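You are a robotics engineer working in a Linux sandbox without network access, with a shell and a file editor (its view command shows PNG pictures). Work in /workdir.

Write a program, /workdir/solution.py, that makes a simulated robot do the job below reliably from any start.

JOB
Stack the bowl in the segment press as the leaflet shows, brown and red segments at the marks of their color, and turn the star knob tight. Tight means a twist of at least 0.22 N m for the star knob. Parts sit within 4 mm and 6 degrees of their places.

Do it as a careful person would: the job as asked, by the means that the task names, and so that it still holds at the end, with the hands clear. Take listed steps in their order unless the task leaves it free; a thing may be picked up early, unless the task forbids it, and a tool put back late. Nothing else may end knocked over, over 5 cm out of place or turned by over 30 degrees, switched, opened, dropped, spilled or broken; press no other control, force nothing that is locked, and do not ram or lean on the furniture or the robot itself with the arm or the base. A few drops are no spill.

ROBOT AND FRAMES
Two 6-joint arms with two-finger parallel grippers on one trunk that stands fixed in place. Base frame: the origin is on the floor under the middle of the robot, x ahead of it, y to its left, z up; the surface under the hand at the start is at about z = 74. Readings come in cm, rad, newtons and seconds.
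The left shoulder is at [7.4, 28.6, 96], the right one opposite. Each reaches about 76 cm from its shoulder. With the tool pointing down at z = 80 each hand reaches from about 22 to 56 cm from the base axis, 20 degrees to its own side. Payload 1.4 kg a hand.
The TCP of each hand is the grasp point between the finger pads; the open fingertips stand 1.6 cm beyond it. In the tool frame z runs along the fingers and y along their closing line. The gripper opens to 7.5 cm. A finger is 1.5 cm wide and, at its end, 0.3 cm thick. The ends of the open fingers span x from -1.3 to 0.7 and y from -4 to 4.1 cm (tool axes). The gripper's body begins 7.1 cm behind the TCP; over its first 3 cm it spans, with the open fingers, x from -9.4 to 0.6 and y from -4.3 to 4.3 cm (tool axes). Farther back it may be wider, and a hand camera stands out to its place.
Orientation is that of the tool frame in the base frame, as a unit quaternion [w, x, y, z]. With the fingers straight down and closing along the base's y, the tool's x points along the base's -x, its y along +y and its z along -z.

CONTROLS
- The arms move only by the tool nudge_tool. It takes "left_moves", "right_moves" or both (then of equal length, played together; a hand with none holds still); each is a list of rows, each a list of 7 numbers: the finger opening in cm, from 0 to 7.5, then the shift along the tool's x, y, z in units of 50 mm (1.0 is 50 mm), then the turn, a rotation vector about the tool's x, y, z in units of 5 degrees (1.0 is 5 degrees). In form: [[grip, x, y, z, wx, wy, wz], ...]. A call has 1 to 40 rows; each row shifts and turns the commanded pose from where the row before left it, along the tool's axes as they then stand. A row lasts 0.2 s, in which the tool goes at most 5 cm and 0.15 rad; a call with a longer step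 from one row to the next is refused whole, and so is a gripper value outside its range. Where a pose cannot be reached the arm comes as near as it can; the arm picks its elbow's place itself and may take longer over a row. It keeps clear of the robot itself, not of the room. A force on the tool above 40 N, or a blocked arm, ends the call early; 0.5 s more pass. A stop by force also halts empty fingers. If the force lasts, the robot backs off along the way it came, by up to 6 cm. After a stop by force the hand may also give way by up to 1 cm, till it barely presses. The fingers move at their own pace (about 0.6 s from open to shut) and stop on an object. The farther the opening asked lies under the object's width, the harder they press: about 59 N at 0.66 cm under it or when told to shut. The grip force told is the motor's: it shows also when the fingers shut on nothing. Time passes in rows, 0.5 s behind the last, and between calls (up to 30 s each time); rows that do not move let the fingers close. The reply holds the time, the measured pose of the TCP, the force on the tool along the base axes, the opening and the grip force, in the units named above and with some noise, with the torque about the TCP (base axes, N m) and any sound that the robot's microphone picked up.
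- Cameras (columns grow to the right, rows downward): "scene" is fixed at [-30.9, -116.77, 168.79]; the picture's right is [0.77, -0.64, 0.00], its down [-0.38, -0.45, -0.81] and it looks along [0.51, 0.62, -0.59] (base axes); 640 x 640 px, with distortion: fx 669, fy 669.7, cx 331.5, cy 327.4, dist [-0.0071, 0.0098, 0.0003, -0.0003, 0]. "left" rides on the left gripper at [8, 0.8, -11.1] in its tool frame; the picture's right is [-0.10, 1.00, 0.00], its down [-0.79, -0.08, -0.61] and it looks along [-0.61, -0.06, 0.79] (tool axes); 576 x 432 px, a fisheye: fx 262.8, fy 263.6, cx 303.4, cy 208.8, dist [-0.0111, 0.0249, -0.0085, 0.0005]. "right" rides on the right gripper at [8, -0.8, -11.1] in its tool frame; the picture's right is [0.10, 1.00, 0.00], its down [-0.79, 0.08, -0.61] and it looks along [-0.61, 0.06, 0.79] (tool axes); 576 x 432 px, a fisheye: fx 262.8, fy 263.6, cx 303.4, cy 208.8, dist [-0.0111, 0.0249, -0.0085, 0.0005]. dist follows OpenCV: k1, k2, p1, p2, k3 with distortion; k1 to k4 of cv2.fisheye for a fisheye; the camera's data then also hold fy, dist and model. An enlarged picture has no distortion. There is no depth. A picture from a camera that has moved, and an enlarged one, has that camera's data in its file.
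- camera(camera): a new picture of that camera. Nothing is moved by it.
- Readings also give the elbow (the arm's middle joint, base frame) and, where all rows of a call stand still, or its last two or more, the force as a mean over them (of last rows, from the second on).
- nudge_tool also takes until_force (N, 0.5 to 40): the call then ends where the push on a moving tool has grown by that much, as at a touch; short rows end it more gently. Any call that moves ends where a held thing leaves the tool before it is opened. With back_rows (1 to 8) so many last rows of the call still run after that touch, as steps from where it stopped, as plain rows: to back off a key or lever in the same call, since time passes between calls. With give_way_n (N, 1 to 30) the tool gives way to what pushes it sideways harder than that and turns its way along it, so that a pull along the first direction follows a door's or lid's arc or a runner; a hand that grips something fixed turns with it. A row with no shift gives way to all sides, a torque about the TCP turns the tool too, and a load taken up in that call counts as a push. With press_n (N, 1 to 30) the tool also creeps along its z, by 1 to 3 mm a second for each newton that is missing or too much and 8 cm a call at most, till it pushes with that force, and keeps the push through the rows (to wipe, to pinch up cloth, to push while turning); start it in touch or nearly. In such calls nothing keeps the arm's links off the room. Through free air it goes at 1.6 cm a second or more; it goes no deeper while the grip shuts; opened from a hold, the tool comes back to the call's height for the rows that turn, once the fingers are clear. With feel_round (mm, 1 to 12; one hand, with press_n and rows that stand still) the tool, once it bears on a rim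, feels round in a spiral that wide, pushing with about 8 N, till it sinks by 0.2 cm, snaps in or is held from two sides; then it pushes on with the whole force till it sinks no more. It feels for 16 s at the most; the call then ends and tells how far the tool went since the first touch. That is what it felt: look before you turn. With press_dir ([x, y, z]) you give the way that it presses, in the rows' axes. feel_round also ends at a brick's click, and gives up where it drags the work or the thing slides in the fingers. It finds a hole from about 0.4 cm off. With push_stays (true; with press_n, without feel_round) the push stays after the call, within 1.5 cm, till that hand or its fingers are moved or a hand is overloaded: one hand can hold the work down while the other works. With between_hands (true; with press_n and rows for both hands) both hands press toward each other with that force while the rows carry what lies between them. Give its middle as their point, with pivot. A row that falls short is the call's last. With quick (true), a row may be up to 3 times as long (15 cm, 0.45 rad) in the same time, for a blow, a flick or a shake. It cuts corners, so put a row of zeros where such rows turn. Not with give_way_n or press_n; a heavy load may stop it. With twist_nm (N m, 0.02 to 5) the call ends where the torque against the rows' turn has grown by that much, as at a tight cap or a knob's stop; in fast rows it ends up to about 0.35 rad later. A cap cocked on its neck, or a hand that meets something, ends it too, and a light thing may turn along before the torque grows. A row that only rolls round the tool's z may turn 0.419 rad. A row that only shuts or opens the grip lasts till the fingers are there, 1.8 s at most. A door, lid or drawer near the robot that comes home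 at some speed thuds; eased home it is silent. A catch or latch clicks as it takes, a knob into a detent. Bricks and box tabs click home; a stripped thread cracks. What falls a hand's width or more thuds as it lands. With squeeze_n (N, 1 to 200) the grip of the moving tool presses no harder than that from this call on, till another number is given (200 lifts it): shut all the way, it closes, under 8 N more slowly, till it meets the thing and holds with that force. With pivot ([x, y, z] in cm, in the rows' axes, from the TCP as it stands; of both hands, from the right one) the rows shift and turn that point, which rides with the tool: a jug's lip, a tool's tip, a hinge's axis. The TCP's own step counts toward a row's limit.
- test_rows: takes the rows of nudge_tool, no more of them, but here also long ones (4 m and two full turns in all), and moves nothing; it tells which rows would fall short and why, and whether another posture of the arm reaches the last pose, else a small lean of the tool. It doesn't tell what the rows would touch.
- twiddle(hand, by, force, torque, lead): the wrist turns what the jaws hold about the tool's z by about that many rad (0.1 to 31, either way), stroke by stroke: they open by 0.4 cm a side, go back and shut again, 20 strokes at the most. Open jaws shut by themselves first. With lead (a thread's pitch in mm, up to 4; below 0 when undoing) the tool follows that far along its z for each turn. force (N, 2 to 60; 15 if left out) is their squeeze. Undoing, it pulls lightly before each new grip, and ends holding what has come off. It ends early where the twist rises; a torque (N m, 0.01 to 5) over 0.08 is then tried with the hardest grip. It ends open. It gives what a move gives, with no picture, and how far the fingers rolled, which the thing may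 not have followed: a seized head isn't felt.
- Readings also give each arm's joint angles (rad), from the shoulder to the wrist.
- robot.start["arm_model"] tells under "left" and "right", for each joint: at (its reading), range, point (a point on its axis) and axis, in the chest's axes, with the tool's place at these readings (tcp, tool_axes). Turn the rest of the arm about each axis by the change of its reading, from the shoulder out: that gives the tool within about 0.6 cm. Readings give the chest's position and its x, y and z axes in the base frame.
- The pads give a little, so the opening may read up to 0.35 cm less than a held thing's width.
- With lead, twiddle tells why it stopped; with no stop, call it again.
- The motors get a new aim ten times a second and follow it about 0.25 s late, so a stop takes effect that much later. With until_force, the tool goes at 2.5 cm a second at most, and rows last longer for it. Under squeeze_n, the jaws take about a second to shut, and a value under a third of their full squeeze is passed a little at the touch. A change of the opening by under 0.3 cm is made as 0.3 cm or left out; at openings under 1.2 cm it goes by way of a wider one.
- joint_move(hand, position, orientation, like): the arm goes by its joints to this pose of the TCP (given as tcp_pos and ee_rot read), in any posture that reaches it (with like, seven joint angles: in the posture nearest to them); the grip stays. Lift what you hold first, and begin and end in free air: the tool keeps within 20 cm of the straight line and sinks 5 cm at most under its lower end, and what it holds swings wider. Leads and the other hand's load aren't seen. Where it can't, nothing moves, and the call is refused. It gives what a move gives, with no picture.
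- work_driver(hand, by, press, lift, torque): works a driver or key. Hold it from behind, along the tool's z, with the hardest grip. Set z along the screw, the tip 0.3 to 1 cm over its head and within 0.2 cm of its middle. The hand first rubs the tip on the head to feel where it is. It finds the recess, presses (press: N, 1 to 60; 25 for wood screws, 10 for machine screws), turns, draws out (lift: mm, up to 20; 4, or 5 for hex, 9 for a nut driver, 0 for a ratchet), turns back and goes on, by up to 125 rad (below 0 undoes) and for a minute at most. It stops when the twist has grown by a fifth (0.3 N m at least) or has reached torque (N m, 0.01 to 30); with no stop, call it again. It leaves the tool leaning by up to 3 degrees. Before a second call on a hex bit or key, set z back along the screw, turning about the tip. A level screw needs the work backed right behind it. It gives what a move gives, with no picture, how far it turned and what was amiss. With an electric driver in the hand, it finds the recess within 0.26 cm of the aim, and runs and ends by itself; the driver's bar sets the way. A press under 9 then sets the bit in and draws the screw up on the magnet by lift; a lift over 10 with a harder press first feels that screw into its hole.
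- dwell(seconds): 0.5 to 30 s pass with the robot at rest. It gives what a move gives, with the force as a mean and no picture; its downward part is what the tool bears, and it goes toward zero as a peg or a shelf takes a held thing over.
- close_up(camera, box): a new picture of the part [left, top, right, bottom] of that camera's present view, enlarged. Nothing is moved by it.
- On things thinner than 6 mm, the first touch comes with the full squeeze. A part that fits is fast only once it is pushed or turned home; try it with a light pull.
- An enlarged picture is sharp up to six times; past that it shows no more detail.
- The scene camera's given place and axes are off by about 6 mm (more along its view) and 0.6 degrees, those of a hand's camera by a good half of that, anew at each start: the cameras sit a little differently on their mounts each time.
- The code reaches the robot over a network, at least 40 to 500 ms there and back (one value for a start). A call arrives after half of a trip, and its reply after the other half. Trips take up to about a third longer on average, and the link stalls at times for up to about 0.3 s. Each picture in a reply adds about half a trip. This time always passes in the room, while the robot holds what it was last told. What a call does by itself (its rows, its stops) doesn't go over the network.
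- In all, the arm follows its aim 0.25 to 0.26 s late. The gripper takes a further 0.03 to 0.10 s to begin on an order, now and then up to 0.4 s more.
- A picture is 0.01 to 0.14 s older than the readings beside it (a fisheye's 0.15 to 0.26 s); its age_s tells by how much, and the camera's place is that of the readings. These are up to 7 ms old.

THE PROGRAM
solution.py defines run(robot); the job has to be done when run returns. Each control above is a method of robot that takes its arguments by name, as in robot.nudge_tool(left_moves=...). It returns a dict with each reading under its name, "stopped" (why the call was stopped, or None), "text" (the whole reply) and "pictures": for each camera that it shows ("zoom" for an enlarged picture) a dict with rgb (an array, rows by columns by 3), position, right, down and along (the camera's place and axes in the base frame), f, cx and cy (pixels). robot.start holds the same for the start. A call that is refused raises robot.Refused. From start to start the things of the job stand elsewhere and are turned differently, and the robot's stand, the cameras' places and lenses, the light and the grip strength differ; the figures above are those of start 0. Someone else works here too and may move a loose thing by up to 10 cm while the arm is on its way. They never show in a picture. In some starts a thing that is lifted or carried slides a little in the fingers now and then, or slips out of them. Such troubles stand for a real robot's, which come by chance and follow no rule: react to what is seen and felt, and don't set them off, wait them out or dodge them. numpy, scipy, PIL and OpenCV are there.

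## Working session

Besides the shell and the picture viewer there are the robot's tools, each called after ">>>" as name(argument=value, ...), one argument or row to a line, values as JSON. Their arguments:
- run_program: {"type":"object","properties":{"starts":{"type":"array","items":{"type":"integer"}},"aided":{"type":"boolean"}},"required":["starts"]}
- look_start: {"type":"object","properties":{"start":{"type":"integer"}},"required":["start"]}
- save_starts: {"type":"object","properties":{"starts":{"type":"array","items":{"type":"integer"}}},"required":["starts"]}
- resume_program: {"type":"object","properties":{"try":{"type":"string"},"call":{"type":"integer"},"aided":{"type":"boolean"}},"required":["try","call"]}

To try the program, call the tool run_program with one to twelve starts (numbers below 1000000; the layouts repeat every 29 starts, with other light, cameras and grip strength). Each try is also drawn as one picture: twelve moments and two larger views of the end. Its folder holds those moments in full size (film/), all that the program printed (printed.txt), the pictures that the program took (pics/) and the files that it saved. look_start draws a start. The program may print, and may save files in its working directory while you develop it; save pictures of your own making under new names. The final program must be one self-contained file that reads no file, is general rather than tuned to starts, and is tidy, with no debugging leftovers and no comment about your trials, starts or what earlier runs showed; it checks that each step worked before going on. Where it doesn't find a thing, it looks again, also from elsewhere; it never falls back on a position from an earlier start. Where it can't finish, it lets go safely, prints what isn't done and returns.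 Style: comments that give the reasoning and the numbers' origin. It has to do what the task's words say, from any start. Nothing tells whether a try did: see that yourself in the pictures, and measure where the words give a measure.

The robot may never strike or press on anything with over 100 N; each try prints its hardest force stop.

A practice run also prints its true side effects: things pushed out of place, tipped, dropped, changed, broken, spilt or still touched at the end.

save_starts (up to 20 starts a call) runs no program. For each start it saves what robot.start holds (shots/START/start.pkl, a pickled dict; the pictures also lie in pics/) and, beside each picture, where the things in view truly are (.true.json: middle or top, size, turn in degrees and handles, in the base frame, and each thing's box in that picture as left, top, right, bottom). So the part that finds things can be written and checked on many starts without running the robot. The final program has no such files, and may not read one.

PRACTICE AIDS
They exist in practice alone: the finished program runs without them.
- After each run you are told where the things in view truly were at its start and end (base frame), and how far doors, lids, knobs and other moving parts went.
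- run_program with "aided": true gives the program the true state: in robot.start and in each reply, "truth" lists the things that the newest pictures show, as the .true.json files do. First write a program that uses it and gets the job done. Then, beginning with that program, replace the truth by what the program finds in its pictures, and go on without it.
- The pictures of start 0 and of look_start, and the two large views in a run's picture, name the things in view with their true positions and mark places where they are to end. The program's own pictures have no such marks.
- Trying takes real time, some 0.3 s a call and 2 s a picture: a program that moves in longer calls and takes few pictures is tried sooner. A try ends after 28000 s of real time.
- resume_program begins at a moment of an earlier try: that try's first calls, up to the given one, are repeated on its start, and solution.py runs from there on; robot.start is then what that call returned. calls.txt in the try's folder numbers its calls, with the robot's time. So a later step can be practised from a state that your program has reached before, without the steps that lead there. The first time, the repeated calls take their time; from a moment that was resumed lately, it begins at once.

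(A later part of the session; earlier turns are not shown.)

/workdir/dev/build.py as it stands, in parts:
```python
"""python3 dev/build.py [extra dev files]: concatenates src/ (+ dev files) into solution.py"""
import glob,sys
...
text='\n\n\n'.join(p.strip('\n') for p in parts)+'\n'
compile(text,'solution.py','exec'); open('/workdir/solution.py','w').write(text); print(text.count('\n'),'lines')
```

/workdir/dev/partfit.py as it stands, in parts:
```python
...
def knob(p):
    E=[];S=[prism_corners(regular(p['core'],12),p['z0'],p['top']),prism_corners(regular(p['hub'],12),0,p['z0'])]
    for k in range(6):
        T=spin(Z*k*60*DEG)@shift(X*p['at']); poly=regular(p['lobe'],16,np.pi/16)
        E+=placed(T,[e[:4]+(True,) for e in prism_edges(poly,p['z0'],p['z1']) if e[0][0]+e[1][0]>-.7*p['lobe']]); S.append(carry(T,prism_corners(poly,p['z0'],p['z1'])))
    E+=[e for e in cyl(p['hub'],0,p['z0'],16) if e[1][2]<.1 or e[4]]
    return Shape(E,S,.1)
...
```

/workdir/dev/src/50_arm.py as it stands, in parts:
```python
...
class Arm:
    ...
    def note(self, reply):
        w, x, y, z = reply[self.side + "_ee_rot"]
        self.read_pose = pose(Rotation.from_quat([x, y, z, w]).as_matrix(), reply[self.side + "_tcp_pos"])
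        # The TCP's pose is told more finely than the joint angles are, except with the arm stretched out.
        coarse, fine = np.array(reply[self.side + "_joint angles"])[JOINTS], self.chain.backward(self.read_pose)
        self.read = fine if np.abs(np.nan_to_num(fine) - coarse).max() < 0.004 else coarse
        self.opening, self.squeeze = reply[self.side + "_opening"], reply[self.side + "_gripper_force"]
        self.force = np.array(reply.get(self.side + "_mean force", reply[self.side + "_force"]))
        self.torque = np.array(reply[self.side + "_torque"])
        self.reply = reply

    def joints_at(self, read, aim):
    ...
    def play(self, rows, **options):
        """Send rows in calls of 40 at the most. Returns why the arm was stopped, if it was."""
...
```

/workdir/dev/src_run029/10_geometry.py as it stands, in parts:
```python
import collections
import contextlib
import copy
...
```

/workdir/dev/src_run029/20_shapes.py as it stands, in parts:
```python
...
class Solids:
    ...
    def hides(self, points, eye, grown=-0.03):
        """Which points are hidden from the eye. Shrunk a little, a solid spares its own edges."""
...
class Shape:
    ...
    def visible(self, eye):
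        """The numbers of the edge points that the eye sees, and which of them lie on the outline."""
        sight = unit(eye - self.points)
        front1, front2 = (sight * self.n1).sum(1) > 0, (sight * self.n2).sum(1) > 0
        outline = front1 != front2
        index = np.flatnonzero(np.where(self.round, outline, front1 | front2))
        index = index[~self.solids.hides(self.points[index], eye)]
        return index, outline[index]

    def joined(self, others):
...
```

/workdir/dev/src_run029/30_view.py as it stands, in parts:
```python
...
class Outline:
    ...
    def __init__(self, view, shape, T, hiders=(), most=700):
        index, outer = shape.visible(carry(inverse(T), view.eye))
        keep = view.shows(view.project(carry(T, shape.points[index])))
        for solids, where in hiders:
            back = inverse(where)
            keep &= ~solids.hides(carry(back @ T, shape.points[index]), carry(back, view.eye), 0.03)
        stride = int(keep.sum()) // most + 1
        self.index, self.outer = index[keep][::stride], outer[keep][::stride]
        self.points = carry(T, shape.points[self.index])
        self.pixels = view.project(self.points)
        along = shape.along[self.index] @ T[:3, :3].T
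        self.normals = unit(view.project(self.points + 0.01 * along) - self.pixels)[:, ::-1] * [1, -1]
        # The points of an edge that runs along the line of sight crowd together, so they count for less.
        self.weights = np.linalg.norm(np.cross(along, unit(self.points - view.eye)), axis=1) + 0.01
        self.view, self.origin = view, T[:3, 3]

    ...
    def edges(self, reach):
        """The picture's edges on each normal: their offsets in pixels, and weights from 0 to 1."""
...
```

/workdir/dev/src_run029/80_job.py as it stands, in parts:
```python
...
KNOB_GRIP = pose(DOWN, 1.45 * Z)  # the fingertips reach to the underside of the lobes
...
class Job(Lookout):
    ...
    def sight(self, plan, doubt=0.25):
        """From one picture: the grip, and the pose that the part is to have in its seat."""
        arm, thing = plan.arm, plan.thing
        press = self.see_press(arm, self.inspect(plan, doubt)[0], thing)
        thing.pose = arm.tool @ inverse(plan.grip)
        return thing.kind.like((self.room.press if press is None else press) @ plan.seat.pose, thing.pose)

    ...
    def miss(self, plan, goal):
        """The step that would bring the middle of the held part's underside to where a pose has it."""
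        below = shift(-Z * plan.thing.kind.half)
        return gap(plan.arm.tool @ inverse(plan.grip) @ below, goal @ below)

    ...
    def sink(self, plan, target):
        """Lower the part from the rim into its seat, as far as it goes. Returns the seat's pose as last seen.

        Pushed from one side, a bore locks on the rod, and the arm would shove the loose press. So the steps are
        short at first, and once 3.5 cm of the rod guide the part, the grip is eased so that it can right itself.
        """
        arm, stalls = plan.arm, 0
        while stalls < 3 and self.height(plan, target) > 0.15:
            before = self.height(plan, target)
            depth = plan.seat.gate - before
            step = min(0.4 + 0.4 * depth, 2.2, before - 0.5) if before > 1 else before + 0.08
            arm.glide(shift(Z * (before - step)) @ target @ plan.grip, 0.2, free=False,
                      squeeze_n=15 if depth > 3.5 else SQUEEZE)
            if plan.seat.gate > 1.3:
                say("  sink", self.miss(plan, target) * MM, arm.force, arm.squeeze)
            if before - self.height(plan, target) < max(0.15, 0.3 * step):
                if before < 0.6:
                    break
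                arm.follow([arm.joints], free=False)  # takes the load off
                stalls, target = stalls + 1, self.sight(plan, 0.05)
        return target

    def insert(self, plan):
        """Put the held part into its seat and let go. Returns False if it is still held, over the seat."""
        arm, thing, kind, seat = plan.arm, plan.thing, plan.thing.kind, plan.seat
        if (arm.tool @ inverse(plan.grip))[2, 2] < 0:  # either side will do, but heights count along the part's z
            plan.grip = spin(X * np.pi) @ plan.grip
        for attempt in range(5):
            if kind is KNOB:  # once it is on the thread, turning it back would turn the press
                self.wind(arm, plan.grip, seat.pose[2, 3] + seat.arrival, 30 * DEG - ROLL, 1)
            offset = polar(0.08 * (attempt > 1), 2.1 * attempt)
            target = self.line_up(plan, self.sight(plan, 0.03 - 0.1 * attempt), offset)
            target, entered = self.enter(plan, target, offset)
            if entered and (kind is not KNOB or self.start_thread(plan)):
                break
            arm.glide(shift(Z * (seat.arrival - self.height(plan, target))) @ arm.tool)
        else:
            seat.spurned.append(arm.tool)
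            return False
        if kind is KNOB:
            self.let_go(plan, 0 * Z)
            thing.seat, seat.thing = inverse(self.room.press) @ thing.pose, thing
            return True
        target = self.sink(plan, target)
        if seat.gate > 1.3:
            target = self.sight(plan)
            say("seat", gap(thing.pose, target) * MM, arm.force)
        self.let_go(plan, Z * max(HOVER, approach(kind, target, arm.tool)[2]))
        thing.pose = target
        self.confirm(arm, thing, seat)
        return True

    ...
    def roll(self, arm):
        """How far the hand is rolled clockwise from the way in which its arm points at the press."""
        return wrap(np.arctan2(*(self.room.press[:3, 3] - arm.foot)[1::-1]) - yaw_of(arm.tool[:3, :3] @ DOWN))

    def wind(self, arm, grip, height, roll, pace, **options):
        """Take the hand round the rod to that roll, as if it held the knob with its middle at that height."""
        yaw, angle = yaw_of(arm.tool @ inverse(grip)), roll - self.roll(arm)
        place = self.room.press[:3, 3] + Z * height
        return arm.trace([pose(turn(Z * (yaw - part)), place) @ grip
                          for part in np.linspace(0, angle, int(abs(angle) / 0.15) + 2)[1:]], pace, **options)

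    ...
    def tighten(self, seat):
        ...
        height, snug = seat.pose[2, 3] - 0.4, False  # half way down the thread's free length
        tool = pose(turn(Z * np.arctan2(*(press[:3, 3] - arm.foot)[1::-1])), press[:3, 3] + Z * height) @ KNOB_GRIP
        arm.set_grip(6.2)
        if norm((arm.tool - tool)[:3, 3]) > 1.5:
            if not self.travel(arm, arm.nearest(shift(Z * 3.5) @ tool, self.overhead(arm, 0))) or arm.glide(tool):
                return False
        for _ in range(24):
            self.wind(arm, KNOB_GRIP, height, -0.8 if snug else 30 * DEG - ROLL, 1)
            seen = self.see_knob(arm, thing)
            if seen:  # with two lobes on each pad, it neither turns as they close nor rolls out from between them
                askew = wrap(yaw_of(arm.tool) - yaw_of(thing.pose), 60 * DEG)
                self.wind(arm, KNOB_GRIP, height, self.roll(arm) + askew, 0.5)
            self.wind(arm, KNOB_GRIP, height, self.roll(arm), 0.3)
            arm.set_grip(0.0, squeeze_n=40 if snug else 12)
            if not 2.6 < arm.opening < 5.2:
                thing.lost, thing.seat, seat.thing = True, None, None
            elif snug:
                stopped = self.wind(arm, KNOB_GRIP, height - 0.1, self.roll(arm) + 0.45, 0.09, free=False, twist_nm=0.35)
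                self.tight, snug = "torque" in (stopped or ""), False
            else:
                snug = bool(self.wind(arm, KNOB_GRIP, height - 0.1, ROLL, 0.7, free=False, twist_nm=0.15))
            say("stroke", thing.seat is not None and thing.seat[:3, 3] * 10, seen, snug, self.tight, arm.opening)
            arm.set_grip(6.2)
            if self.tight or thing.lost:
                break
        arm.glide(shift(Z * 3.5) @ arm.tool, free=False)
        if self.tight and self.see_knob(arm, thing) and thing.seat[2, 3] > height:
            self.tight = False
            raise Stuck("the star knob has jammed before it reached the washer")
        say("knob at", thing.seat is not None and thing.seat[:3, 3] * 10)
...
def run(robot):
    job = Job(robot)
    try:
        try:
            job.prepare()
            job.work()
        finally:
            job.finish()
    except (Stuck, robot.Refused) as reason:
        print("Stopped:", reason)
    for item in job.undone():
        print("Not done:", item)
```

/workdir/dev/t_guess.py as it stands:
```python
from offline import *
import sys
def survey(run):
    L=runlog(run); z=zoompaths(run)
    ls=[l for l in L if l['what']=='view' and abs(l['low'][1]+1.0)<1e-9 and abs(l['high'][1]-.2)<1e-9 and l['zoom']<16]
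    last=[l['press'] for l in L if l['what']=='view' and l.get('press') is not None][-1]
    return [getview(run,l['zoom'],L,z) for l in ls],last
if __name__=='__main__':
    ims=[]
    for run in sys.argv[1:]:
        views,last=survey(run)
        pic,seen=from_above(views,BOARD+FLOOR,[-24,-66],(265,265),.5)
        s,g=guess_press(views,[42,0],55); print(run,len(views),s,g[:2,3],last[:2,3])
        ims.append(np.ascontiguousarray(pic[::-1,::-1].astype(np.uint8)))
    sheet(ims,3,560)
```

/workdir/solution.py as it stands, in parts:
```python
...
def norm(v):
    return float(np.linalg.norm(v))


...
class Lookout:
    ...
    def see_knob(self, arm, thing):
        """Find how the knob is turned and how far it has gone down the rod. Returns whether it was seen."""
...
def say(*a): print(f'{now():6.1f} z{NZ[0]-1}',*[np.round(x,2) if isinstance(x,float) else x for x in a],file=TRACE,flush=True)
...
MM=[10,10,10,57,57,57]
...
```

```bash
cd /workdir/dev; cat src/60_plan.py
```

```text
# ---------------------------------------------------------------------------------------------
# Planning grips. A part may have to be put down on its way, to be turned over or to change hands.
# ---------------------------------------------------------------------------------------------
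ANGLES = 72  # directions from which the fingers come, round the closing line
CARRY_COST = 10


class Seat:
    """A place in the press. A part arrives at the height arrival over it, and is last aimed at the height gate."""

    def __init__(self, kind, bottom, radius=0.0, angle=0.0, rim=ROD_TOP):
        self.kind, self.thing = kind, None
        self.spurned = []  # the tool's poses in attempts that failed
        self.pose = spin(Z * angle) @ shift([radius, 0, bottom + kind.half])
        self.gate = rim - bottom + 0.35
        self.play = 0.15 if kind in RINGS else 0.05
        self.arrival = HOVER if radius else ROD_TOP - bottom + 1.6


@functools.lru_cache(maxsize=None)
def grips_of(kind, pinch):
    """The tool's poses in the part's frame by way round and angle, and whether only the pads touch it there."""
    point, closing = np.array(pinch.point), np.array(pinch.closing)
    first = unit(np.cross(closing, np.cross(-Z if abs(closing[2]) < 0.9 else X, closing)))
    grips, fair = np.zeros((2, ANGLES, 4, 4)), np.zeros((2, ANGLES), bool)
    for side, angle in np.ndindex(2, ANGLES):
        y, z = closing * (1 - 2 * side), turn(closing * angle * 2 * np.pi / ANGLES) @ first
        grips[side, angle] = grip = pose(np.array([np.cross(y, z), y, z]).T, point + (pinch.depth - TIP) * z)
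        fair[side, angle] = all(apart((hand(pinch.width + wider, "left"), grip), (kind.solids, FIXED), 1) > 0.05
                                for wider in (0.3, 1.8))
    return grips, fair


def skewed(pinch):
    """Pinches that meet the faces 13 degrees askew. They hold well enough to bring a part to a better place."""
    closing = np.array(pinch.closing)
    across = np.cross(closing, Z if abs(closing[2]) < 0.9 else X)
    return [pinch._replace(closing=tuple(turn(13 * DEG * axis) @ closing), width=pinch.width + 0.4, cost=pinch.cost + 6)
            for axis in (across, -across, np.cross(across, closing), np.cross(closing, across))]


def approach(kind, T, tool):
    """The shift from a grip to where the fingers are clear of the part: upward, but along the pads."""
    way = unit(Z - tool[2, 1] * tool[:3, 1])
    top = (carry(T, kind.shape.corners) @ way).max()
    return way * max(HOVER, top - carry(tool, Z * TIP) @ way + 2.0)


def posture_costs(arms, tools, lift, floor):
    """What speaks against each tool pose, for each arm: lean, and joints near their ends there or a lift higher."""
    costs = np.full((len(arms), *tools.shape[:-2]), np.inf, np.float32)
    extremes = np.array([[-0.47, 0, TIP], [0.62, 0, TIP], [-9.4, 0, -5.5], [9.8, 0, -11], [8.2, 0, -9.3]])
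    lowest = (tools[..., 2, :3] @ extremes.T).min(-1) + tools[..., 2, 3]
    fair = (tools[..., 2, 2] < -np.cos(63 * DEG)) & (lowest > floor + 0.1)
    low = tools[fair]
    lean = np.arccos(np.minimum(-low[:, 2, 2], 1))
    for arm, cost in zip(arms, costs):
        if len(low) and np.linalg.norm(low[:, :2, 3] - arm.foot[:2], axis=1).min() < 74:
            leeway = arm.leeway(arm.joints_for(np.array([low, shift(Z * lift) @ low]))).min(0)
            strain = 2.5 * (lean / (30 * DEG)) ** 2 + 4 * np.maximum(1 - leeway / 0.25, 0)
            cost[fair] = np.where(leeway > 0.06, strain, np.inf)
    return costs


def hook_for(room, arm, ring):
    """A tool pose with the shut fingertips in a ring's hole, the deeper the better, and a free pull toward the arm.

    A ring that leans on the board's edge comes level as it is drawn up, so the pull then sinks.
    """
    kind, centre, obstacles = ring.kind, ring.pose[:3, 3], room.obstacles(ring)
    outward, axis = np.arctan2(*(centre - arm.foot)[1::-1]), ring.pose[:3, 2] / ring.pose[2, 2]
    rim = centre[2] + kind.half + axis @ polar(0.7 * kind.radius, outward)  # the top of the near wall

    def is_free(pull):
        return room.ground.level(centre + 1.5 * pull) < rim - kind.half and all(
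            apart((kind.solids, shift(share * pull) @ ring.pose), body, 1) > 0.5
            for share in (0.3, 0.65, 1) for body in room.bodies(ring))

    def is_clear(tool, way, bodies):
        joints = arm.joints_for(np.array([shift(share * way) @ tool for share in np.linspace(0, 1, 5)]))
        return arm.leeway(joints).min() > 0.05 and all(room.clearance(arm, q, 0, bodies, 0.3) >= 0.3 for q in joints)

    pulls = list(filter(is_free, (-polar(9, outward + swing * DEG) for swing in (0, 20, -20, 40, -40))))
    for depth, lean, roll, beyond, pull in itertools.product(
            (1.3, 1.0, 0.7), range(30, 61, 3), (90, -90, 45, -45, 0), np.arange(-3, 2.1, 0.5), pulls):
        R = turn(Z * outward) @ turn(-Y * lean * DEG) @ turn(Z * roll * DEG) @ DOWN
        tool = pose(R, centre * [1, 1, 0] - beyond * unit(pull) + Z * (rim - depth) - R @ (TIP * Z))
        way = pull + Z * min(room.ground.level(centre + pull) + 0.9 + depth - rim, 0)
        if is_clear(tool, Z * HOVER, [ring.body] + obstacles) and is_clear(tool, way, obstacles):
            return tool, way
    return None, None


class Plan:
    """The first carry on the cheapest way of a thing to one of some seats; its cost is infinite if there is none.

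    Places are where it lies, the seats, and rests on free spots. Postures are costed for all of them at once; the
    slower test for collisions is made only along the way that seems best, until a way passes.
    effort 0 allows one carry only, 1 detours, 2 also skewed pinches and less room round the fingers, and 3 the
    pinches that give a poor hold.
    held is the plan by which the thing has been picked up already; with aside, it has to be put down first.
    """

    def __init__(self, room, thing, seats, effort, held=None, aside=False):
        self.room, self.thing, self.seats, self.effort, kind = room, thing, seats, effort, thing.kind
        self.obstacles, self.first = room.obstacles(thing), 1 + len(seats)
        self.pinches = [pinch for pinch in kind.pinches if pinch.cost < 10 or effort == 3]
        self.pinches += [other for pinch in self.pinches for other in skewed(pinch) if effort > 1 and pinch.cost < 6]
        if held:
            self.pinches.append(held.pinch._replace(point=tuple(carry(held.grip, Z * (TIP - held.pinch.depth))),
                                                    closing=tuple(held.grip[:3, 1])))
        grips, fair = map(np.array, zip(*(grips_of(kind, pinch) for pinch in self.pinches)))
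        self.grips = kind.symmetries @ grips[:, :, :, None]
        stands = [shift(spot) @ T for spot in room.free_spots(thing, 13 if effort == 1 else 8)
                  for T in orientations(kind, False, kind.stands)[::1 + (kind.folds == 1)]] if effort else []
        self.places = np.array([thing.pose] + [room.press @ seat.pose for seat in seats] + stands)
        lifts = [room.lift(thing)] + [seat.arrival for seat in seats] + [HOVER] * len(stands)
        costs = np.stack([posture_costs(room.arms, T @ self.grips, lift, BOARD if number else TABLE)
                          for number, (T, lift) in enumerate(zip(self.places, lifts))], 1)
        if kind in (SPIDER, DISC, WASHER):  # a leaning hand cocks them on the rod, and its camera misses the press
            costs[:, 1:self.first] *= 4
        fair[-1] |= bool(held)
        costs += np.where(fair, np.array([pinch.cost / 2 for pinch in self.pinches])[:, None, None], np.inf)[..., None]
        for end in (thing.pose, room.press):  # short carries are better
            costs[:, self.first:].T[...] += 0.02 * np.linalg.norm((self.places - end)[self.first:, :2, 3], axis=1)[:, None]
        unfit = [pinch.cost >= 6 for pinch in self.pinches]  # for going into the press
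        costs[:, 1:self.first, unfit[:-1] + [aside] if held else unfit] = np.inf
        for place, spurned in enumerate([thing.spurned] + [seat.spurned for seat in seats]):
            tools = self.places[place] @ self.grips
            for T in spurned:
                alike = tools[..., :3, 1] @ T[:3, 1]
                costs[:, place, ((alike if place else np.abs(alike)) > 0.9) & (tools[..., :3, 2] @ T[:3, 2] > 0.9)] += 5
        if kind is KNOB:  # it is turned in the grip in which it arrives
            costs[:, 1:self.first, self.grips[..., 2, 2] > -0.995] = np.inf
        passed = set()
        if held:
            angle = int((grips[-1, 0, :, :3, 2] @ held.grip[:3, 2]).argmax())
            station = room.arms.index(held.arm), 0, len(self.pinches) - 1, 0, angle, 0
            costs[:, 0], costs[:, 1:self.first, -1, :, np.arange(ANGLES) != angle] = np.inf, np.inf
            costs[station] = 0
            passed.add(station)
        self.cost = np.inf
        self.choose(costs, passed)

    def choose(self, costs, passed):
        least = costs.min(-1)
        for _ in range(150):
            cost, stations = self.cheapest(least)
            stations = [(*station, int(costs[station].argmin())) for station in stations]
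            doubtful = [station for station in stations if station not in passed]
            for arm, place, pinch, side, angle, symmetry in doubtful:
                # Neighbours of a grip that fails are likely to be tried next, so they are tested right away.
                for step in sorted(range(-4, 5), key=abs):
                    station = arm, place, pinch, side, (angle + step) % ANGLES, symmetry
                    if station not in passed and costs[station] < np.inf:
                        if self.fits(station):
                            passed.add(station)
                            break
                        costs[station] = np.inf
                        least[station[:-1]] = costs[station[:-1]].min()
            if all(station in passed for station in stations):
                break
        if stations and all(station in passed for station in stations):
            pick, put = stations[:2]
            self.stations = stations
            self.cost, self.arm, self.pinch = cost, self.room.arms[pick[0]], self.pinches[pick[2]]
            self.grip, self.seat = self.grips[pick[2:]], self.seat_at(put[1])
            self.tool = self.places[put[1]] @ self.grips[put[2:]]  # where the part is to be let go
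            self.target = self.tool @ inverse(self.grip)

    def cheapest(self, least):
        """The least total cost, and the stations on that way: (arm, place, pinch, way round, angle)."""
        first, slack = self.first, self.thing.kind.slack * ANGLES // 360
        tilts = np.arange(-slack, slack + 1)
        puts = least.copy()
        for tilt in tilts:
            np.minimum(puts[:, first:], np.roll(least[:, first:], -tilt, -1) + 0.4 * abs(int(tilt)), puts[:, first:])
        to_go = np.full(len(self.places), np.inf, np.float32)
        for _ in range(4 if len(self.places) > first else 1):
            to_go[0], to_go[1:first] = np.inf, 0
            onward = puts + to_go[:, None, None, None]
            totals = least + onward.min(1, keepdims=True)
            to_go = CARRY_COST + totals.min((0, 2, 3, 4))
        place, stations = 0, []
        while to_go[0] < np.inf and not 0 < place < first:
            arm, pinch, side, angle = map(int, np.unravel_index(totals[:, place].argmin(), totals[:, place].shape))
            stations.append((arm, place, pinch, side, angle))
            place = int(onward[arm, :, pinch, side, angle].argmin())
            if place >= first:
                angles = (angle + tilts) % ANGLES
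                angle = int(angles[(least[arm, place, pinch, side, angles] + 0.4 * np.abs(tilts)).argmin()])
            stations.append((arm, place, pinch, side, angle))
        return float(to_go[0]), stations

    def seat_at(self, place):
        return self.seats[place - 1] if 0 < place < self.first else None

    def fits(self, station):
        arm, place, pinch = station[:3]
        return self.is_clear(self.room.arms[arm], self.places[place], self.grips[station[2:]],
                             self.pinches[pinch].width, self.seat_at(place))

    def spare(self, seat=None):
        """How much wider than the part the fingers open, and how far they keep from other things."""
        return (0.7, 0.08) if seat or self.effort > 1 else (1.8, 0.27)

    def is_clear(self, arm, T, grip, width, seat=None):
        """Whether the open hand can come to a grip of the part at T, and leave it."""
        tool, (wider, margin) = T @ grip, self.spare(seat)
        away = Z * seat.arrival if seat else approach(self.thing.kind, T, tool)
        guard = 1.6 if seat and self.effort < 2 else 0.6  # feeling for a seat takes room
        for share in np.linspace(0, 1, int(norm(away) / 2) + 1):
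            q, need = arm.joints_for(shift(share * away) @ tool), margin + 0.02 * share * norm(away)
            if arm.leeway(q) < 0.04 or \
                    self.room.clearance(arm, q, width + wider, self.obstacles, 1, None, need, guard) < need:
                return False
        return True
```

```bash
cd /workdir/dev; cat src/70_sight.py
```

```text
# ---------------------------------------------------------------------------------------------
# Keeping track of the press and the parts with the hands' cameras.
# ---------------------------------------------------------------------------------------------
DOWN = np.diag([-1.0, 1, -1])  # fingers straight down, camera toward the robot


class Stuck(Exception):
    """The job cannot go on."""


class Lookout:
    def __init__(self, robot):
        self.arms = left, right = [Arm(robot, side) for side in ("left", "right")]
        left.other, right.other = right, left
        self.room, self.gauge = Room(self.arms), Gauge(self.arms)
        self.random = np.random.default_rng(0)

    def overhead(self, arm, bearing):
        """Joint angles from which the camera sees a third of the table; bearing counts outward."""
        bearing *= np.sign(arm.foot[1])
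        R = turn(Z * bearing) @ turn(-Y * 12 * DEG) @ DOWN
        return arm.joints_for(pose(R, arm.foot * [1, 1, 0] + polar(16, bearing, 113) - R @ arm.mount[:3, 3]))

    def travel(self, arm, goal, pace=0.7):
        """Go to joint angles by a clear way, with the other arm parked. Returns whether the arm got there."""
        for mover, q in ((arm.other, self.overhead(arm.other, 55 * DEG)), (arm, goal)):
            if mover is arm or np.abs(mover.joints - q).max() > 0.2:
                self.leave_rod(mover)
                way, roomy = self.room.route(mover, q)
                if way is None or mover.follow(way, pace if roomy else 0.4):
                    return False
        return True

    def leave_rod(self, arm):
        """Fingers that stand close by the rod first rise along it; they would catch it as they open or swing."""
        if self.room.ground is not None:
            tip = carry(inverse(self.room.press) @ arm.tool, Z * TIP)
            if norm(tip[:2]) < 6.5 and tip[2] < ROD_TOP + 1:
                arm.glide(shift(Z * (ROD_TOP + 2 - tip[2])) @ arm.tool, 0.45, still=0, free=False)

    def vantages(self, arm, point, distance):
        """Joint angles from which the camera sees a point from about that far, the best first."""
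        count, random = 3000, self.random
        toward = np.arctan2(*(point - arm.foot)[1::-1])
        sights = np.array([polar(np.sin(slant), way, -np.cos(slant)) for slant, way in zip(
            random.uniform(0, 62 * DEG, count), toward + random.normal(0, 0.6, count))])
        ranges = distance * random.uniform(0.85, 1.9, count)
        seen = arm.mount[:3, :3] @ unit([0, -0.5, 1])  # the point is to show well clear of the fingers
        tools = np.tile(np.eye(4), (count, 1, 1))
        for T, sight, roll, far in zip(tools, sights, random.uniform(-2, 2, count), ranges):
            R = turn(Z * (toward + roll)) @ DOWN
            T[:3, :3] = turn_onto(R @ seen, sight) @ R
            T[:3, 3] = point - far * sight - T[:3, :3] @ arm.mount[:3, 3]
        joints = arm.joints_for(tools)
        costs = 3 * np.abs(ranges / distance - 1) + 1.5 * (1 + sights[:, 2]) + 0.2 * np.abs(joints[:, 5])
        obstacles = self.room.obstacles(arm.load and arm.load.thing)
        for number in np.argsort(np.where(arm.leeway(joints) > 0.12, costs, np.inf)):
            if arm.leeway(joints[number]) > 0.12 and \
                    self.room.clearance(arm, joints[number], 3, obstacles, 3.5, arm.load, 3.5) >= 3.5:
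                yield joints[number]

    def visit(self, arm, point, distance, count):
        """Take the arm to several vantages that differ from each other, pausing at each."""
        visited = []
        for q in self.vantages(arm, point, distance):
            if all(norm((q - old) * [3, 2, 2, 1.5, 2, 1]) > 1.3 for old in visited) and self.travel(arm, q):
                visited.append(q)
                yield
                if len(visited) == count:
                    return

    def tiles(self, arm):
        """Six pictures that cover what the arm can see of the table, each with the readings it was taken at."""
        views = []
        for bearing in (45, 0, -45):
            if self.travel(arm, self.overhead(arm, bearing * DEG), pace=1):
                views += [arm.window([left, -1.0], [left + 1.2, 0.2]) for left in (-1.15, -0.05)]
        return views

    def prepare(self):
        """Raise the hands, find the press, calibrate both arms on it, and map the board."""
        room = self.room
        for arm in self.arms:
            if arm.tool[2, 3] < 98:
                arm.glide(shift(Z * (98 - arm.tool[2, 3])) @ arm.tool, 0.5)
        views = []
        for arm in self.arms:
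            arm.set_grip(3.5)
            if self.travel(arm, self.overhead(arm, -20 * DEG)):
                for _ in range(3):
                    if arm.find_mount() or not self.travel(arm, arm.joints + [0.15, 0, 0, 0, 0, 0]):
                        break
            arm.grip = 0.0  # shut fingers hide the least
            views += self.tiles(arm)
        self.locate_press(views)
        self.gauge.pin()
        for view in views:
            view.pose = view.arm.camera_at(*view.readings)
        room.ground = Ground(views, room.press[:3, 3])
        for arm in self.arms:
            arm.grey[:] = room.ground.grey([view for view in views if view.arm is arm])
        room.ground.trim(views)
        for kind, count in STOCK.items():
            fits = discover(views, kind, room.bodies(), room.ground)[:count]
            room.things += [Thing(kind, fit.pose) for fit in fits]
            room.things += [Thing(kind, None) for _ in range(count - len(fits))]

    def locate_press(self, views):
        """Try the likeliest places of the press from close by.

        Until the arms are calibrated, views from different postures disagree by up to 15 cm; so each pair of
        tiles makes its own guess.
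        """
        guesses = [guess_press(pair, [42, 0], 55) for pair in zip(views[::2], views[1::2])]
        for score, guess in sorted(guesses, key=lambda entry: -entry[0]):
            if score > 0.3:
                self.room.press = guess
                self.gauge.forget_press(guess)
                near, far = sorted(self.arms, key=lambda arm: norm(arm.foot - guess[:3, 3]))
                if self.study_press(near, 4):
                    self.study_press(far, 4)
                    return
        raise Stuck("the press was not found")

    def study_press(self, arm, count):
        """Look at the whole press from several sides, widely at first. Returns whether it was seen."""
        room, seen = self.room, 0
        for _ in self.visit(arm, room.press[:3, 3] + 3 * Z, 33, count + 3):
            centre, reach = room.press[:3, 3], 6 if seen else 14
            view = arm.look([centre + 17 * Z] + [centre + polar(9 + reach, angle) for angle in POCKETS[::3]])
            if arm.load:
                view.blind |= view.silhouette(arm.load.thing.kind.solids, arm.tool @ inverse(arm.load.grip))
            if any(thing.seat is not None for thing in room.things):
                fit = follow_press(view, room.stack(), room.press, reach)
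            else:
                fit = find_press(view, centre, reach)
            if fit.match > 0.5:
                self.gauge.update(arm, view, fit)
                room.move_press(self.gauge.press)
                seen += 1
            if seen == count:
                break
        return seen > 0

    def seek_press(self):
        """Find the press again, which may have been moved; an empty hand sees more of it."""
        arms = sorted(self.arms, key=lambda arm: (bool(arm.load), norm(arm.foot - self.room.press[:3, 3])))
        if not any(self.study_press(arm, 2) for arm in arms):
            raise Stuck("the press was lost from sight")

    def see_press(self, arm, view, held=None):
        """The press's pose in a picture taken close over it, or None.

        Its own edges are the surer guide. Where little of them shows, those of the parts in it are added.
        """
        room, spread = self.room, [0.6, 0.6, 0.6, 0.012, 0.012, 0.03]
        for stacked in (False, True):
            shape = room.stack() if stacked else PRESS
            hiders = [t.body for t in room.things if (t is held or not t.lost)
                      and not (stacked and t.seat is not None and t.kind is not KNOB)]
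            fit = fit_edges(view, shape, room.press, spread, 12, hiders)
            if fit.match < 0.6 and fit.count:
                others = [fit_edges(view, shape, T, spread, 12, hiders)
                          for T in slide_onto_edges(view, shape, room.press, 2, hiders)]
                fit = max([fit] + others, key=lambda fit: fit.match)
            if fit.match > 0.45 and fit.count > 170:
                self.gauge.update(arm, view, fit)
                room.move_press(self.gauge.press)
                return fit.pose
        return None

    def see_held(self, view, plan, doubt):
        """Take the grip from a picture. The pads square the part, but it may slide and turn between them.

        Close over the press, marks and shadows pass for the part's edges. So a new grip is believed only if it
        fits better by doubt than the known one does.
        """
        arm, kind = plan.arm, plan.thing.kind
        guess, pads, R = arm.tool @ inverse(plan.grip), arm.tool @ shift(Z * (TIP - 0.6)), arm.tool[:3, :3]
        mix = np.block([[R, np.cross(R.T, (guess - pads)[:3, 3]).T], [np.zeros((3, 3)), R]])
        square = 0.15 if plan.pinch.cost >= (2 if kind is KNOB else 6) else 0.04
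        spread = mix @ np.diag(np.square([0.4, 0.15, 0.4, square, 0.2, square])) @ mix.T
        # The fingers hide only what lies behind them, and the part is partly before them.
        hiders = [(Solids(finger_solids(arm.opening + 0.1)), arm.tool),
                  *in_line(view, guess[:3, 3], kind.radius, self.room.bodies(plan.thing))]
        view.blind, blind = np.zeros_like(view.blind), view.blind
        best = kept = fit_edges(view, kind.shape, guess, [0.015] * 3 + [0.004] * 3, 3, hiders)
        if kept.match + doubt < 0.85:
            best = fit_edges(view, kind.shape, guess, spread, 12, hiders)
        if max(best.match, kept.match + doubt) < 0.65:
            turned = [pads @ spin(Y * angle * DEG) @ inverse(pads) @ guess for angle in range(-45, 46, 3)]
            steps = square_grid(min(0.6 * kind.radius, 3), 0.15) @ R.T[::2]
            others = [fit_edges(view, kind.shape, T, spread, 12, hiders)
                      for T in sweep(view, kind.shape, turned, steps, hiders, 5)]
            best = max([best] + others, key=lambda other: other.match + 0.04 * (other is best))
        view.blind = blind
        if best.match <= max(kept.match + doubt, 0.35):
            best, kept.pose = kept, guess
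        plan.thing.pose = kind.like(best.pose, guess)
        plan.grip = inverse(plan.thing.pose) @ arm.tool
        return best

    def sits(self, view, press, thing, seat):
        """A fit of a part at its seat, and its step from there.

        It is taken to lie flat, within the seat's play of about 1 mm, unless standing on a rim with one side
        explains the picture far better; marks and shadows alone let a free fit gain up to 0.2.
        """
        kind = thing.kind
        T, others = kind.like(press @ seat.pose, thing.pose), self.room.bodies(thing)
        spread = [0.08, 0.08, 0.03 + 0.1 * (seat.gate > 2.5 or kind in RINGS), 0.01, 0.01, 0.03]
        flat, tilt = fit_edges(view, kind.shape, T, spread, 6, others), 0.55 / kind.radius
        cocked = [fit_edges(view, kind.shape, nudged(T, np.r_[0.4 * Z, polar(tilt, way)]),
                            [0.25] * 3 + [0.6 * tilt] * 2 + [0.08], 8, others) for way in POCKETS[::3]]
        fit = max([flat] + cocked, key=lambda fit: fit.match + 0.24 * (fit is flat))
        return fit, gap(fit.pose, kind.like(T, fit.pose))

    def see_knob(self, arm, thing):
        """Find how the knob is turned and how far it has gone down the rod. Returns whether it was seen."""
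        view = arm.look_round()
        press = self.see_press(arm, view)
        press = self.room.press if press is None else press
        fit = max((fit_edges(view, KNOB.shape, press @ pose(turn(Z * yaw), Z * (ROD_TOP + up)),
                             [0.05, 0.05, 0.4, 0.02, 0.02, 0.3], 10)
                   for yaw in np.arange(0, 60, 15) * DEG for up in (0.3, 0.7, 1.2)), key=lambda fit: fit.match)
        if fit.match > 0.45:
            thing.seat = inverse(press) @ fit.pose
            thing.pose = self.room.press @ thing.seat
        return fit.match > 0.45

    def refit(self, view, thing, careful):
        """Fit a resting thing near its last pose, and failing that in any pose."""
        kind, room, point = thing.kind, self.room, thing.pose[:3, 3]

        def leans(fit):
            return kind.nearest_rest(fit.pose)[1] > 0.1

        fit = search(view, kind, point, 1.8, room.bodies(thing), room.ground, [thing.pose])
        if fit.score < (0.75 if careful else 0.55) or careful and leans(fit):
            other = search(view, kind, point, 2.5, room.bodies(thing), room.ground)
            fit = other if other.score - 0.08 * leans(other) > fit.score - 0.08 * leans(fit) + 0.03 else fit
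        return fit

    def observe(self, arm, view, target=None, held=None):
        """Bring the loose things near the hand up to date, and find those that are not where they were."""
        room = self.room
        near = [t for t in room.things if t.seat is None and not t.lost and t is not held
                and norm(t.pose[:3, 3] - arm.tool[:3, 3]) < 14 + t.kind.radius]
        for thing in sorted(near, key=lambda t: t is not target):
            shape, hiders = thing.kind.shape, in_line(view, thing.pose[:3, 3], thing.kind.radius, room.bodies(thing))
            whole = len(shape.visible(carry(inverse(thing.pose), view.eye))[0])
            if thing is target or len(Outline(view, shape, thing.pose, hiders, 9999)) > 0.8 * whole:
                fit = self.refit(view, thing, thing is target)
                thing.lost = fit.score < 0.45
                if thing is target and fit.score > 0.65 and room.ground.bears(thing.kind, fit.pose):
                    self.gauge.level(arm, view, fit, room.ground.level(fit.pose[:3, 3]) + thing.kind.drop(fit.pose))
                    room.move_press(self.gauge.press)
                if fit.score > 0.65 or (thing is target and not thing.lost):
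                    thing.pose = thing.kind.like(fit.pose, thing.pose)
        self.recover([view])

    def recover(self, views, anywhere=False):
        """Give what the views show besides the known things to the lost ones."""
        for kind in STOCK:
            lost = [t for t in self.room.things if t.lost and t.kind is kind]
            if lost:
                for fit in discover(views, kind, self.room.bodies(), self.room.ground, 0.6, anywhere)[:len(lost)]:
                    thing = min(lost, key=lambda t: np.inf if t.pose is None else norm((t.pose - fit.pose)[:3, 3]))
                    thing.pose, thing.lost, thing.hunted = fit.pose, False, False
                    lost.remove(thing)

    def nearest_arm(self, point):
        arm = min(self.arms, key=lambda arm: norm(arm.foot - point))
        arm.grip = 0.0  # shut fingers hide the least
        return arm

    def review(self, thing):
        """Look at a thing from close by."""
        arm = self.nearest_arm(thing.pose[:3, 3])
        for _ in self.visit(arm, thing.pose[:3, 3], 19, 1):
            self.observe(arm, arm.look_at(thing.pose[:3, 3], thing.kind.radius + 6), thing)

    def comb(self, thing, point, count):
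        """Look for a lost thing round a point, from so many sides. Returns whether it was found."""
        arm = self.nearest_arm(point)
        for _ in self.visit(arm, point, 30, count):
            view = arm.look_at(point, 15)
            for anywhere in (False, norm(point - self.room.press[:3, 3]) < 22):
                self.recover([view], anywhere)
            if not thing.lost:
                return True
        return False

    def hunt(self, thing, thorough):
        """Look for a lost thing round its last place, then over the whole table: from high up, or piece by piece."""
        if thing.pose is not None and self.comb(thing, np.r_[thing.pose[:2, 3], BOARD], 3):
            return
        if thorough:
            spots = [[x, y, 0] for y in range(-42, 43, 21) for x in (-14, 10)]
            any(self.comb(thing, spot, 1) for spot in carry(self.room.ground.pose, spots))
        for arm in self.arms:
            if thing.lost:
                arm.grip = 0.0
                views = self.tiles(arm)
                for anywhere in (False, True):
                    self.recover(views, anywhere)
```

```bash
cd /workdir/dev; python3 - <<'E'
import re
p='src/80_job.py'; s=open(p).read()
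out=[]
for l in s.split('\n'):
    if re.match(r'\s*(say|notefit)\(',l): l+='  # dev'
    out.append(l)
s='\n'.join(out)
s=s.replace('''            if plan.seat.gate > 1.3:
                say("  sink", self.miss(plan, target) * MM, arm.force, arm.squeeze)  # dev
''','''            if plan.seat.gate > 1.3:  # dev
                say("  sink", self.miss(plan, target) * MM, arm.force, arm.squeeze)  # dev
''')
s=s.replace('''                stopped = self.wind(arm, KNOB_GRIP, height - 0.1, self.roll(arm) + 0.45, 0.09, free=False, twist_nm=0.35)
''','''                roll = self.roll(arm) + 0.45
                stopped = self.wind(arm, KNOB_GRIP, height - 0.1, roll, 0.09, free=False, twist_nm=0.35)
''')
s=s.replace('''            seen = self.see_knob(arm, thing)
            if seen:  # with two lobes on each pad, it neither turns as they close nor rolls out from between them
''','''            # With two lobes on each pad, it neither turns as they close nor rolls out from between them.
            if self.see_knob(arm, thing):
''').replace('* 10, seen, snug,','* 10, snug,')
s=s.replace('''        if seat.gate > 1.3:
            target = self.sight(plan)
''','''        if seat.gate > 1.3:  # on a long way down, the part may have slid between the pads
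            target = self.sight(plan)
''')
open(p,'w').write(s)
p='src/60_plan.py'; s=open(p).read()
s=s.replace("            self.stations = stations\n","            self.stations = stations  # dev\n")
s=s.replace('''            costs[:, self.first:].T[...] += 0.02 * np.linalg.norm((self.places - end)[self.first:, :2, 3], axis=1)[:, None]
''','''            lengths = np.linalg.norm((self.places - end)[self.first:, :2, 3], axis=1)
            costs[:, self.first:].T[...] += 0.02 * lengths[:, None]
''')
open(p,'w').write(s)
open('build.py','w').write('''"""python3 dev/build.py [extra dev files]: concatenates src/ (+ dev files) into solution.py; lines marked '# dev' are left out of a final build"""
import glob,sys
parts=[open(p).read() for p in sorted(glob.glob('/workdir/dev/src/*.py'))]+[open('/workdir/dev/'+p).read() for p in sys.argv[1:]]
text='\\n\\n\\n'.join(p.strip('\\n') for p in parts)+'\\n'
if not sys.argv[1:]: text=''.join(l for l in text.splitlines(True) if not l.rstrip().endswith('# dev'))
compile(text,'solution.py','exec'); open('/workdir/solution.py','w').write(text); print(text.count('\\n'),'lines')
''')
E
python3 build.py; awk 'length>120{print FILENAME": "FNR": "length}' ../solution.py; grep -n "say(\|notefit\|MM\b\|# dev" ../solution.py
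python3 - <<'E'
# unused names / attributes
import ast,re,collections,builtins
src=open('/workdir/solution.py').read(); t=ast.parse(src)
names=collections.Counter(re.findall(r'[A-Za-z_][A-Za-z_0-9]*',re.sub(r'#.*','',src)))
defs=set()
for n in ast.walk(t):
    if isinstance(n,(ast.FunctionDef,ast.ClassDef)): defs.add(n.name)
    if isinstance(n,ast.Name) and isinstance(n.ctx,ast.Store): defs.add(n.id)
    if isinstance(n,ast.Attribute) and isinstance(n.ctx,ast.Store): defs.add(n.attr)
print('once:',[d for d in defs if names[d]<2])
loads={n.attr for n in ast.walk(t) if isinstance(n,ast.Attribute) and isinstance(n.ctx,ast.Load)}
print('attrs never read:',sorted({n.attr for n in ast.walk(t) if isinstance(n,ast.Attribute) and isinstance(n.ctx,ast.Store)}-loads))
for f in ast.walk(t):
    if isinstance(f,ast.FunctionDef):
        st={n.id for n in ast.walk(f) if isinstance(n,ast.Name) and isinstance(n.ctx,ast.Store)}|{a.arg for a in f.args.args}
        ld={n.id for n in ast.walk(f) if isinstance(n,ast.Name) and isinstance(n.ctx,ast.Load)}
        u=[x for x in st-ld if x not in('_','self')]
        if u: print('unused in',f.name,u)
allst={n.id for n in ast.walk(t) if isinstance(n,ast.Name) and isinstance(n.ctx,ast.Store)}|{a.arg for n in ast.walk(t) if isinstance(n,ast.arguments) for a in n.args+n.kwonlyargs+[x for x in (n.vararg,n.kwarg) if x]}|defs|set(dir(builtins))|{a.asname or a.name for n in ast.walk(t) if isinstance(n,(ast.Import,ast.ImportFrom)) for a in n.names}|{n.name for n in ast.walk(t) if isinstance(n,ast.ExceptHandler)}
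print('undefined:',{n.id for n in ast.walk(t) if isinstance(n,ast.Name) and isinstance(n.ctx,ast.Load)}-allst)
E
```

```text
2592 lines
once: ['run', 'squeeze', '__len__']
attrs never read: ['force', 'outer', 'squeeze', 'torque']
undefined: set()
```

```bash
cd /workdir/dev; grep -n "visible(\|\.outer" -r src *.py | cut -c1-170 | head; python3 - <<'E'
def sub(p,a,b):
    s=open(p).read(); assert s.count(a)==1,(p,a); open(p,'w').write(s.replace(a,b))
sub('src/20_shapes.py','''        """The numbers of the edge points that the eye sees, and which of them lie on the outline."""
''','''        """The numbers of the edge points that the eye sees."""
''')
sub('src/20_shapes.py','''        outline = front1 != front2
        index = np.flatnonzero(np.where(self.round, outline, front1 | front2))
        index = index[~self.solids.hides(self.points[index], eye)]
        return index, outline[index]
''','''        index = np.flatnonzero(np.where(self.round, front1 != front2, front1 | front2))
        return index[~self.solids.hides(self.points[index], eye)]
''')
sub('src/30_view.py','index, outer = shape.visible','index = shape.visible')
sub('src/30_view.py','self.index, self.outer = index[keep][::stride], outer[keep][::stride]','self.index = index[keep][::stride]')
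sub('src/70_sight.py','view.eye))[0])','view.eye)))')
sub('src/50_arm.py','''        self.opening, self.squeeze = reply[self.side + "_opening"], reply[self.side + "_gripper_force"]
        self.force = np.array(reply.get(self.side + "_mean force", reply[self.side + "_force"]))
        self.torque = np.array(reply[self.side + "_torque"])
        self.reply = reply
''','''        self.opening, self.reply = reply[self.side + "_opening"], reply
        self.squeeze = reply[self.side + "_gripper_force"]  # dev
        self.force = np.array(reply.get(self.side + "_mean force", reply[self.side + "_force"]))  # dev
''')
sub('src/10_geometry.py','import collections\n','''"""Stack the bowl in the segment press as the leaflet shows, and turn the star knob tight.

The order is: three red and three brown segments on their marks, six maple segments between them, the spider,
the walnut, maple and red rings, the base disc, the washer, and the star knob.

The arms' readings are several mm and degrees off, while a pocket leaves about 1 mm of play. So everything is
judged in the hands' own pictures, by fitting models of the press and the parts to their edges. Each view of the
press also calibrates the arm that took it. A part is looked at before it is gripped, in the fingers, over its
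seat, and after it is let go; one that has moved, slipped or sits askew is found and taken again.
"""
import collections
''')
sub('src/80_job.py','''    except (Stuck, robot.Refused) as reason:''','''    except (Stuck, robot.Refused, np.linalg.LinAlgError) as reason:''')
E
python3 build.py hook.py; timeout 500 python3 t_pin.py 2>&1 | tail -3; cat t_map.py | head -20
```

```text
src/70_sight.py:251:            whole = len(shape.visible(carry(inverse(thing.pose), view.eye))[0])
src/30_view.py:131:        index, outer = shape.visible(carry(inverse(T), view.eye))
src/30_view.py:137:        self.index, self.outer = index[keep][::stride], outer[keep][::stride]
src/20_shapes.py:70:    def visible(self, eye):
show.py:14:        idx,_=shape.visible(G['carry'](G['inverse'](T),v.eye))
t_wash.py:11:            if len(o)<.7*len(kind.shape.visible(carry(inverse(th.pose),v.eye))[0]) or norm(v.eye-th.pose[:3,3])>45 or not v.shows(v.project(th.pose[:3,3])): 
2745 lines
import sys; sys.path.insert(0,'/workdir/dev')
from t_guess import *
import time
for run in sys.argv[1:]:
    job=world(run,states(run)[0]); views,_=survey(run); room=job.room; t0=time.time()
    for v in views:
        v.arm=arm=job.arms[v.log['side']=='right']; v.pose=arm.camera_at(v.log['read'],v.log['aim']); v.grey=arm.grey
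    old=room.things; room.things=[]; room.ground=Ground(views,room.press[:3,3]); room.ground.trim(views); out=[]
    for kind,count in STOCK.items():
        fits=discover(views,kind,room.bodies(),room.ground)
        room.things+=[Thing(kind,f.pose) for f in fits[:count]]
        for i,f in enumerate(fits):
            d=min([norm((f.pose-t.pose)[:3,3]) for t in old if t.kind is kind and not t.lost],default=99)
            if d>.5 or i>=count or f.score<.62: out.append(f'{kind.name}#{i} {f.pose[:3,3].round(1)} t{tilt_of(f.pose)} z{f.pose[2,2]:.1f} s{f.score:.2f} d{d:.1f}')
        if len(fits)<count: out.append('MISSING '+kind.name)
    print(run,out,round(time.time()-t0),flush=True)
```

```bash
cd /workdir/dev; sed -i 's/idx,_=shape.visible/idx=shape.visible/' show.py; sed -n 1,12p t_pin.py | cut -c1-200; timeout 400 python3 t_map.py 29_111 2>&1 | tail -3
```

```text
"""python3 t_pin.py RUN..: replays the press fits after the survey with and without pinning; error of the arm at parts it then looks at"""
from offline import *
np.set_printoptions(suppress=True,linewidth=220,precision=1)
for run in sys.argv[1:]:
    L=runlog(run); out=[]
    for pin in (0,1):
        job=world(run,states(run)[0]); g=job.gauge; p0=g.press; s0=g.state.copy()
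        if pin: g.pin()
        views={e['zoom']:e for e in L if e['what']=='view'}; res=[]; forgets=[0]
        old=g.forget_press
        def f(T): forgets[0]+=1; old(T)
        g.forget_press=f
29_111 [] 41
```

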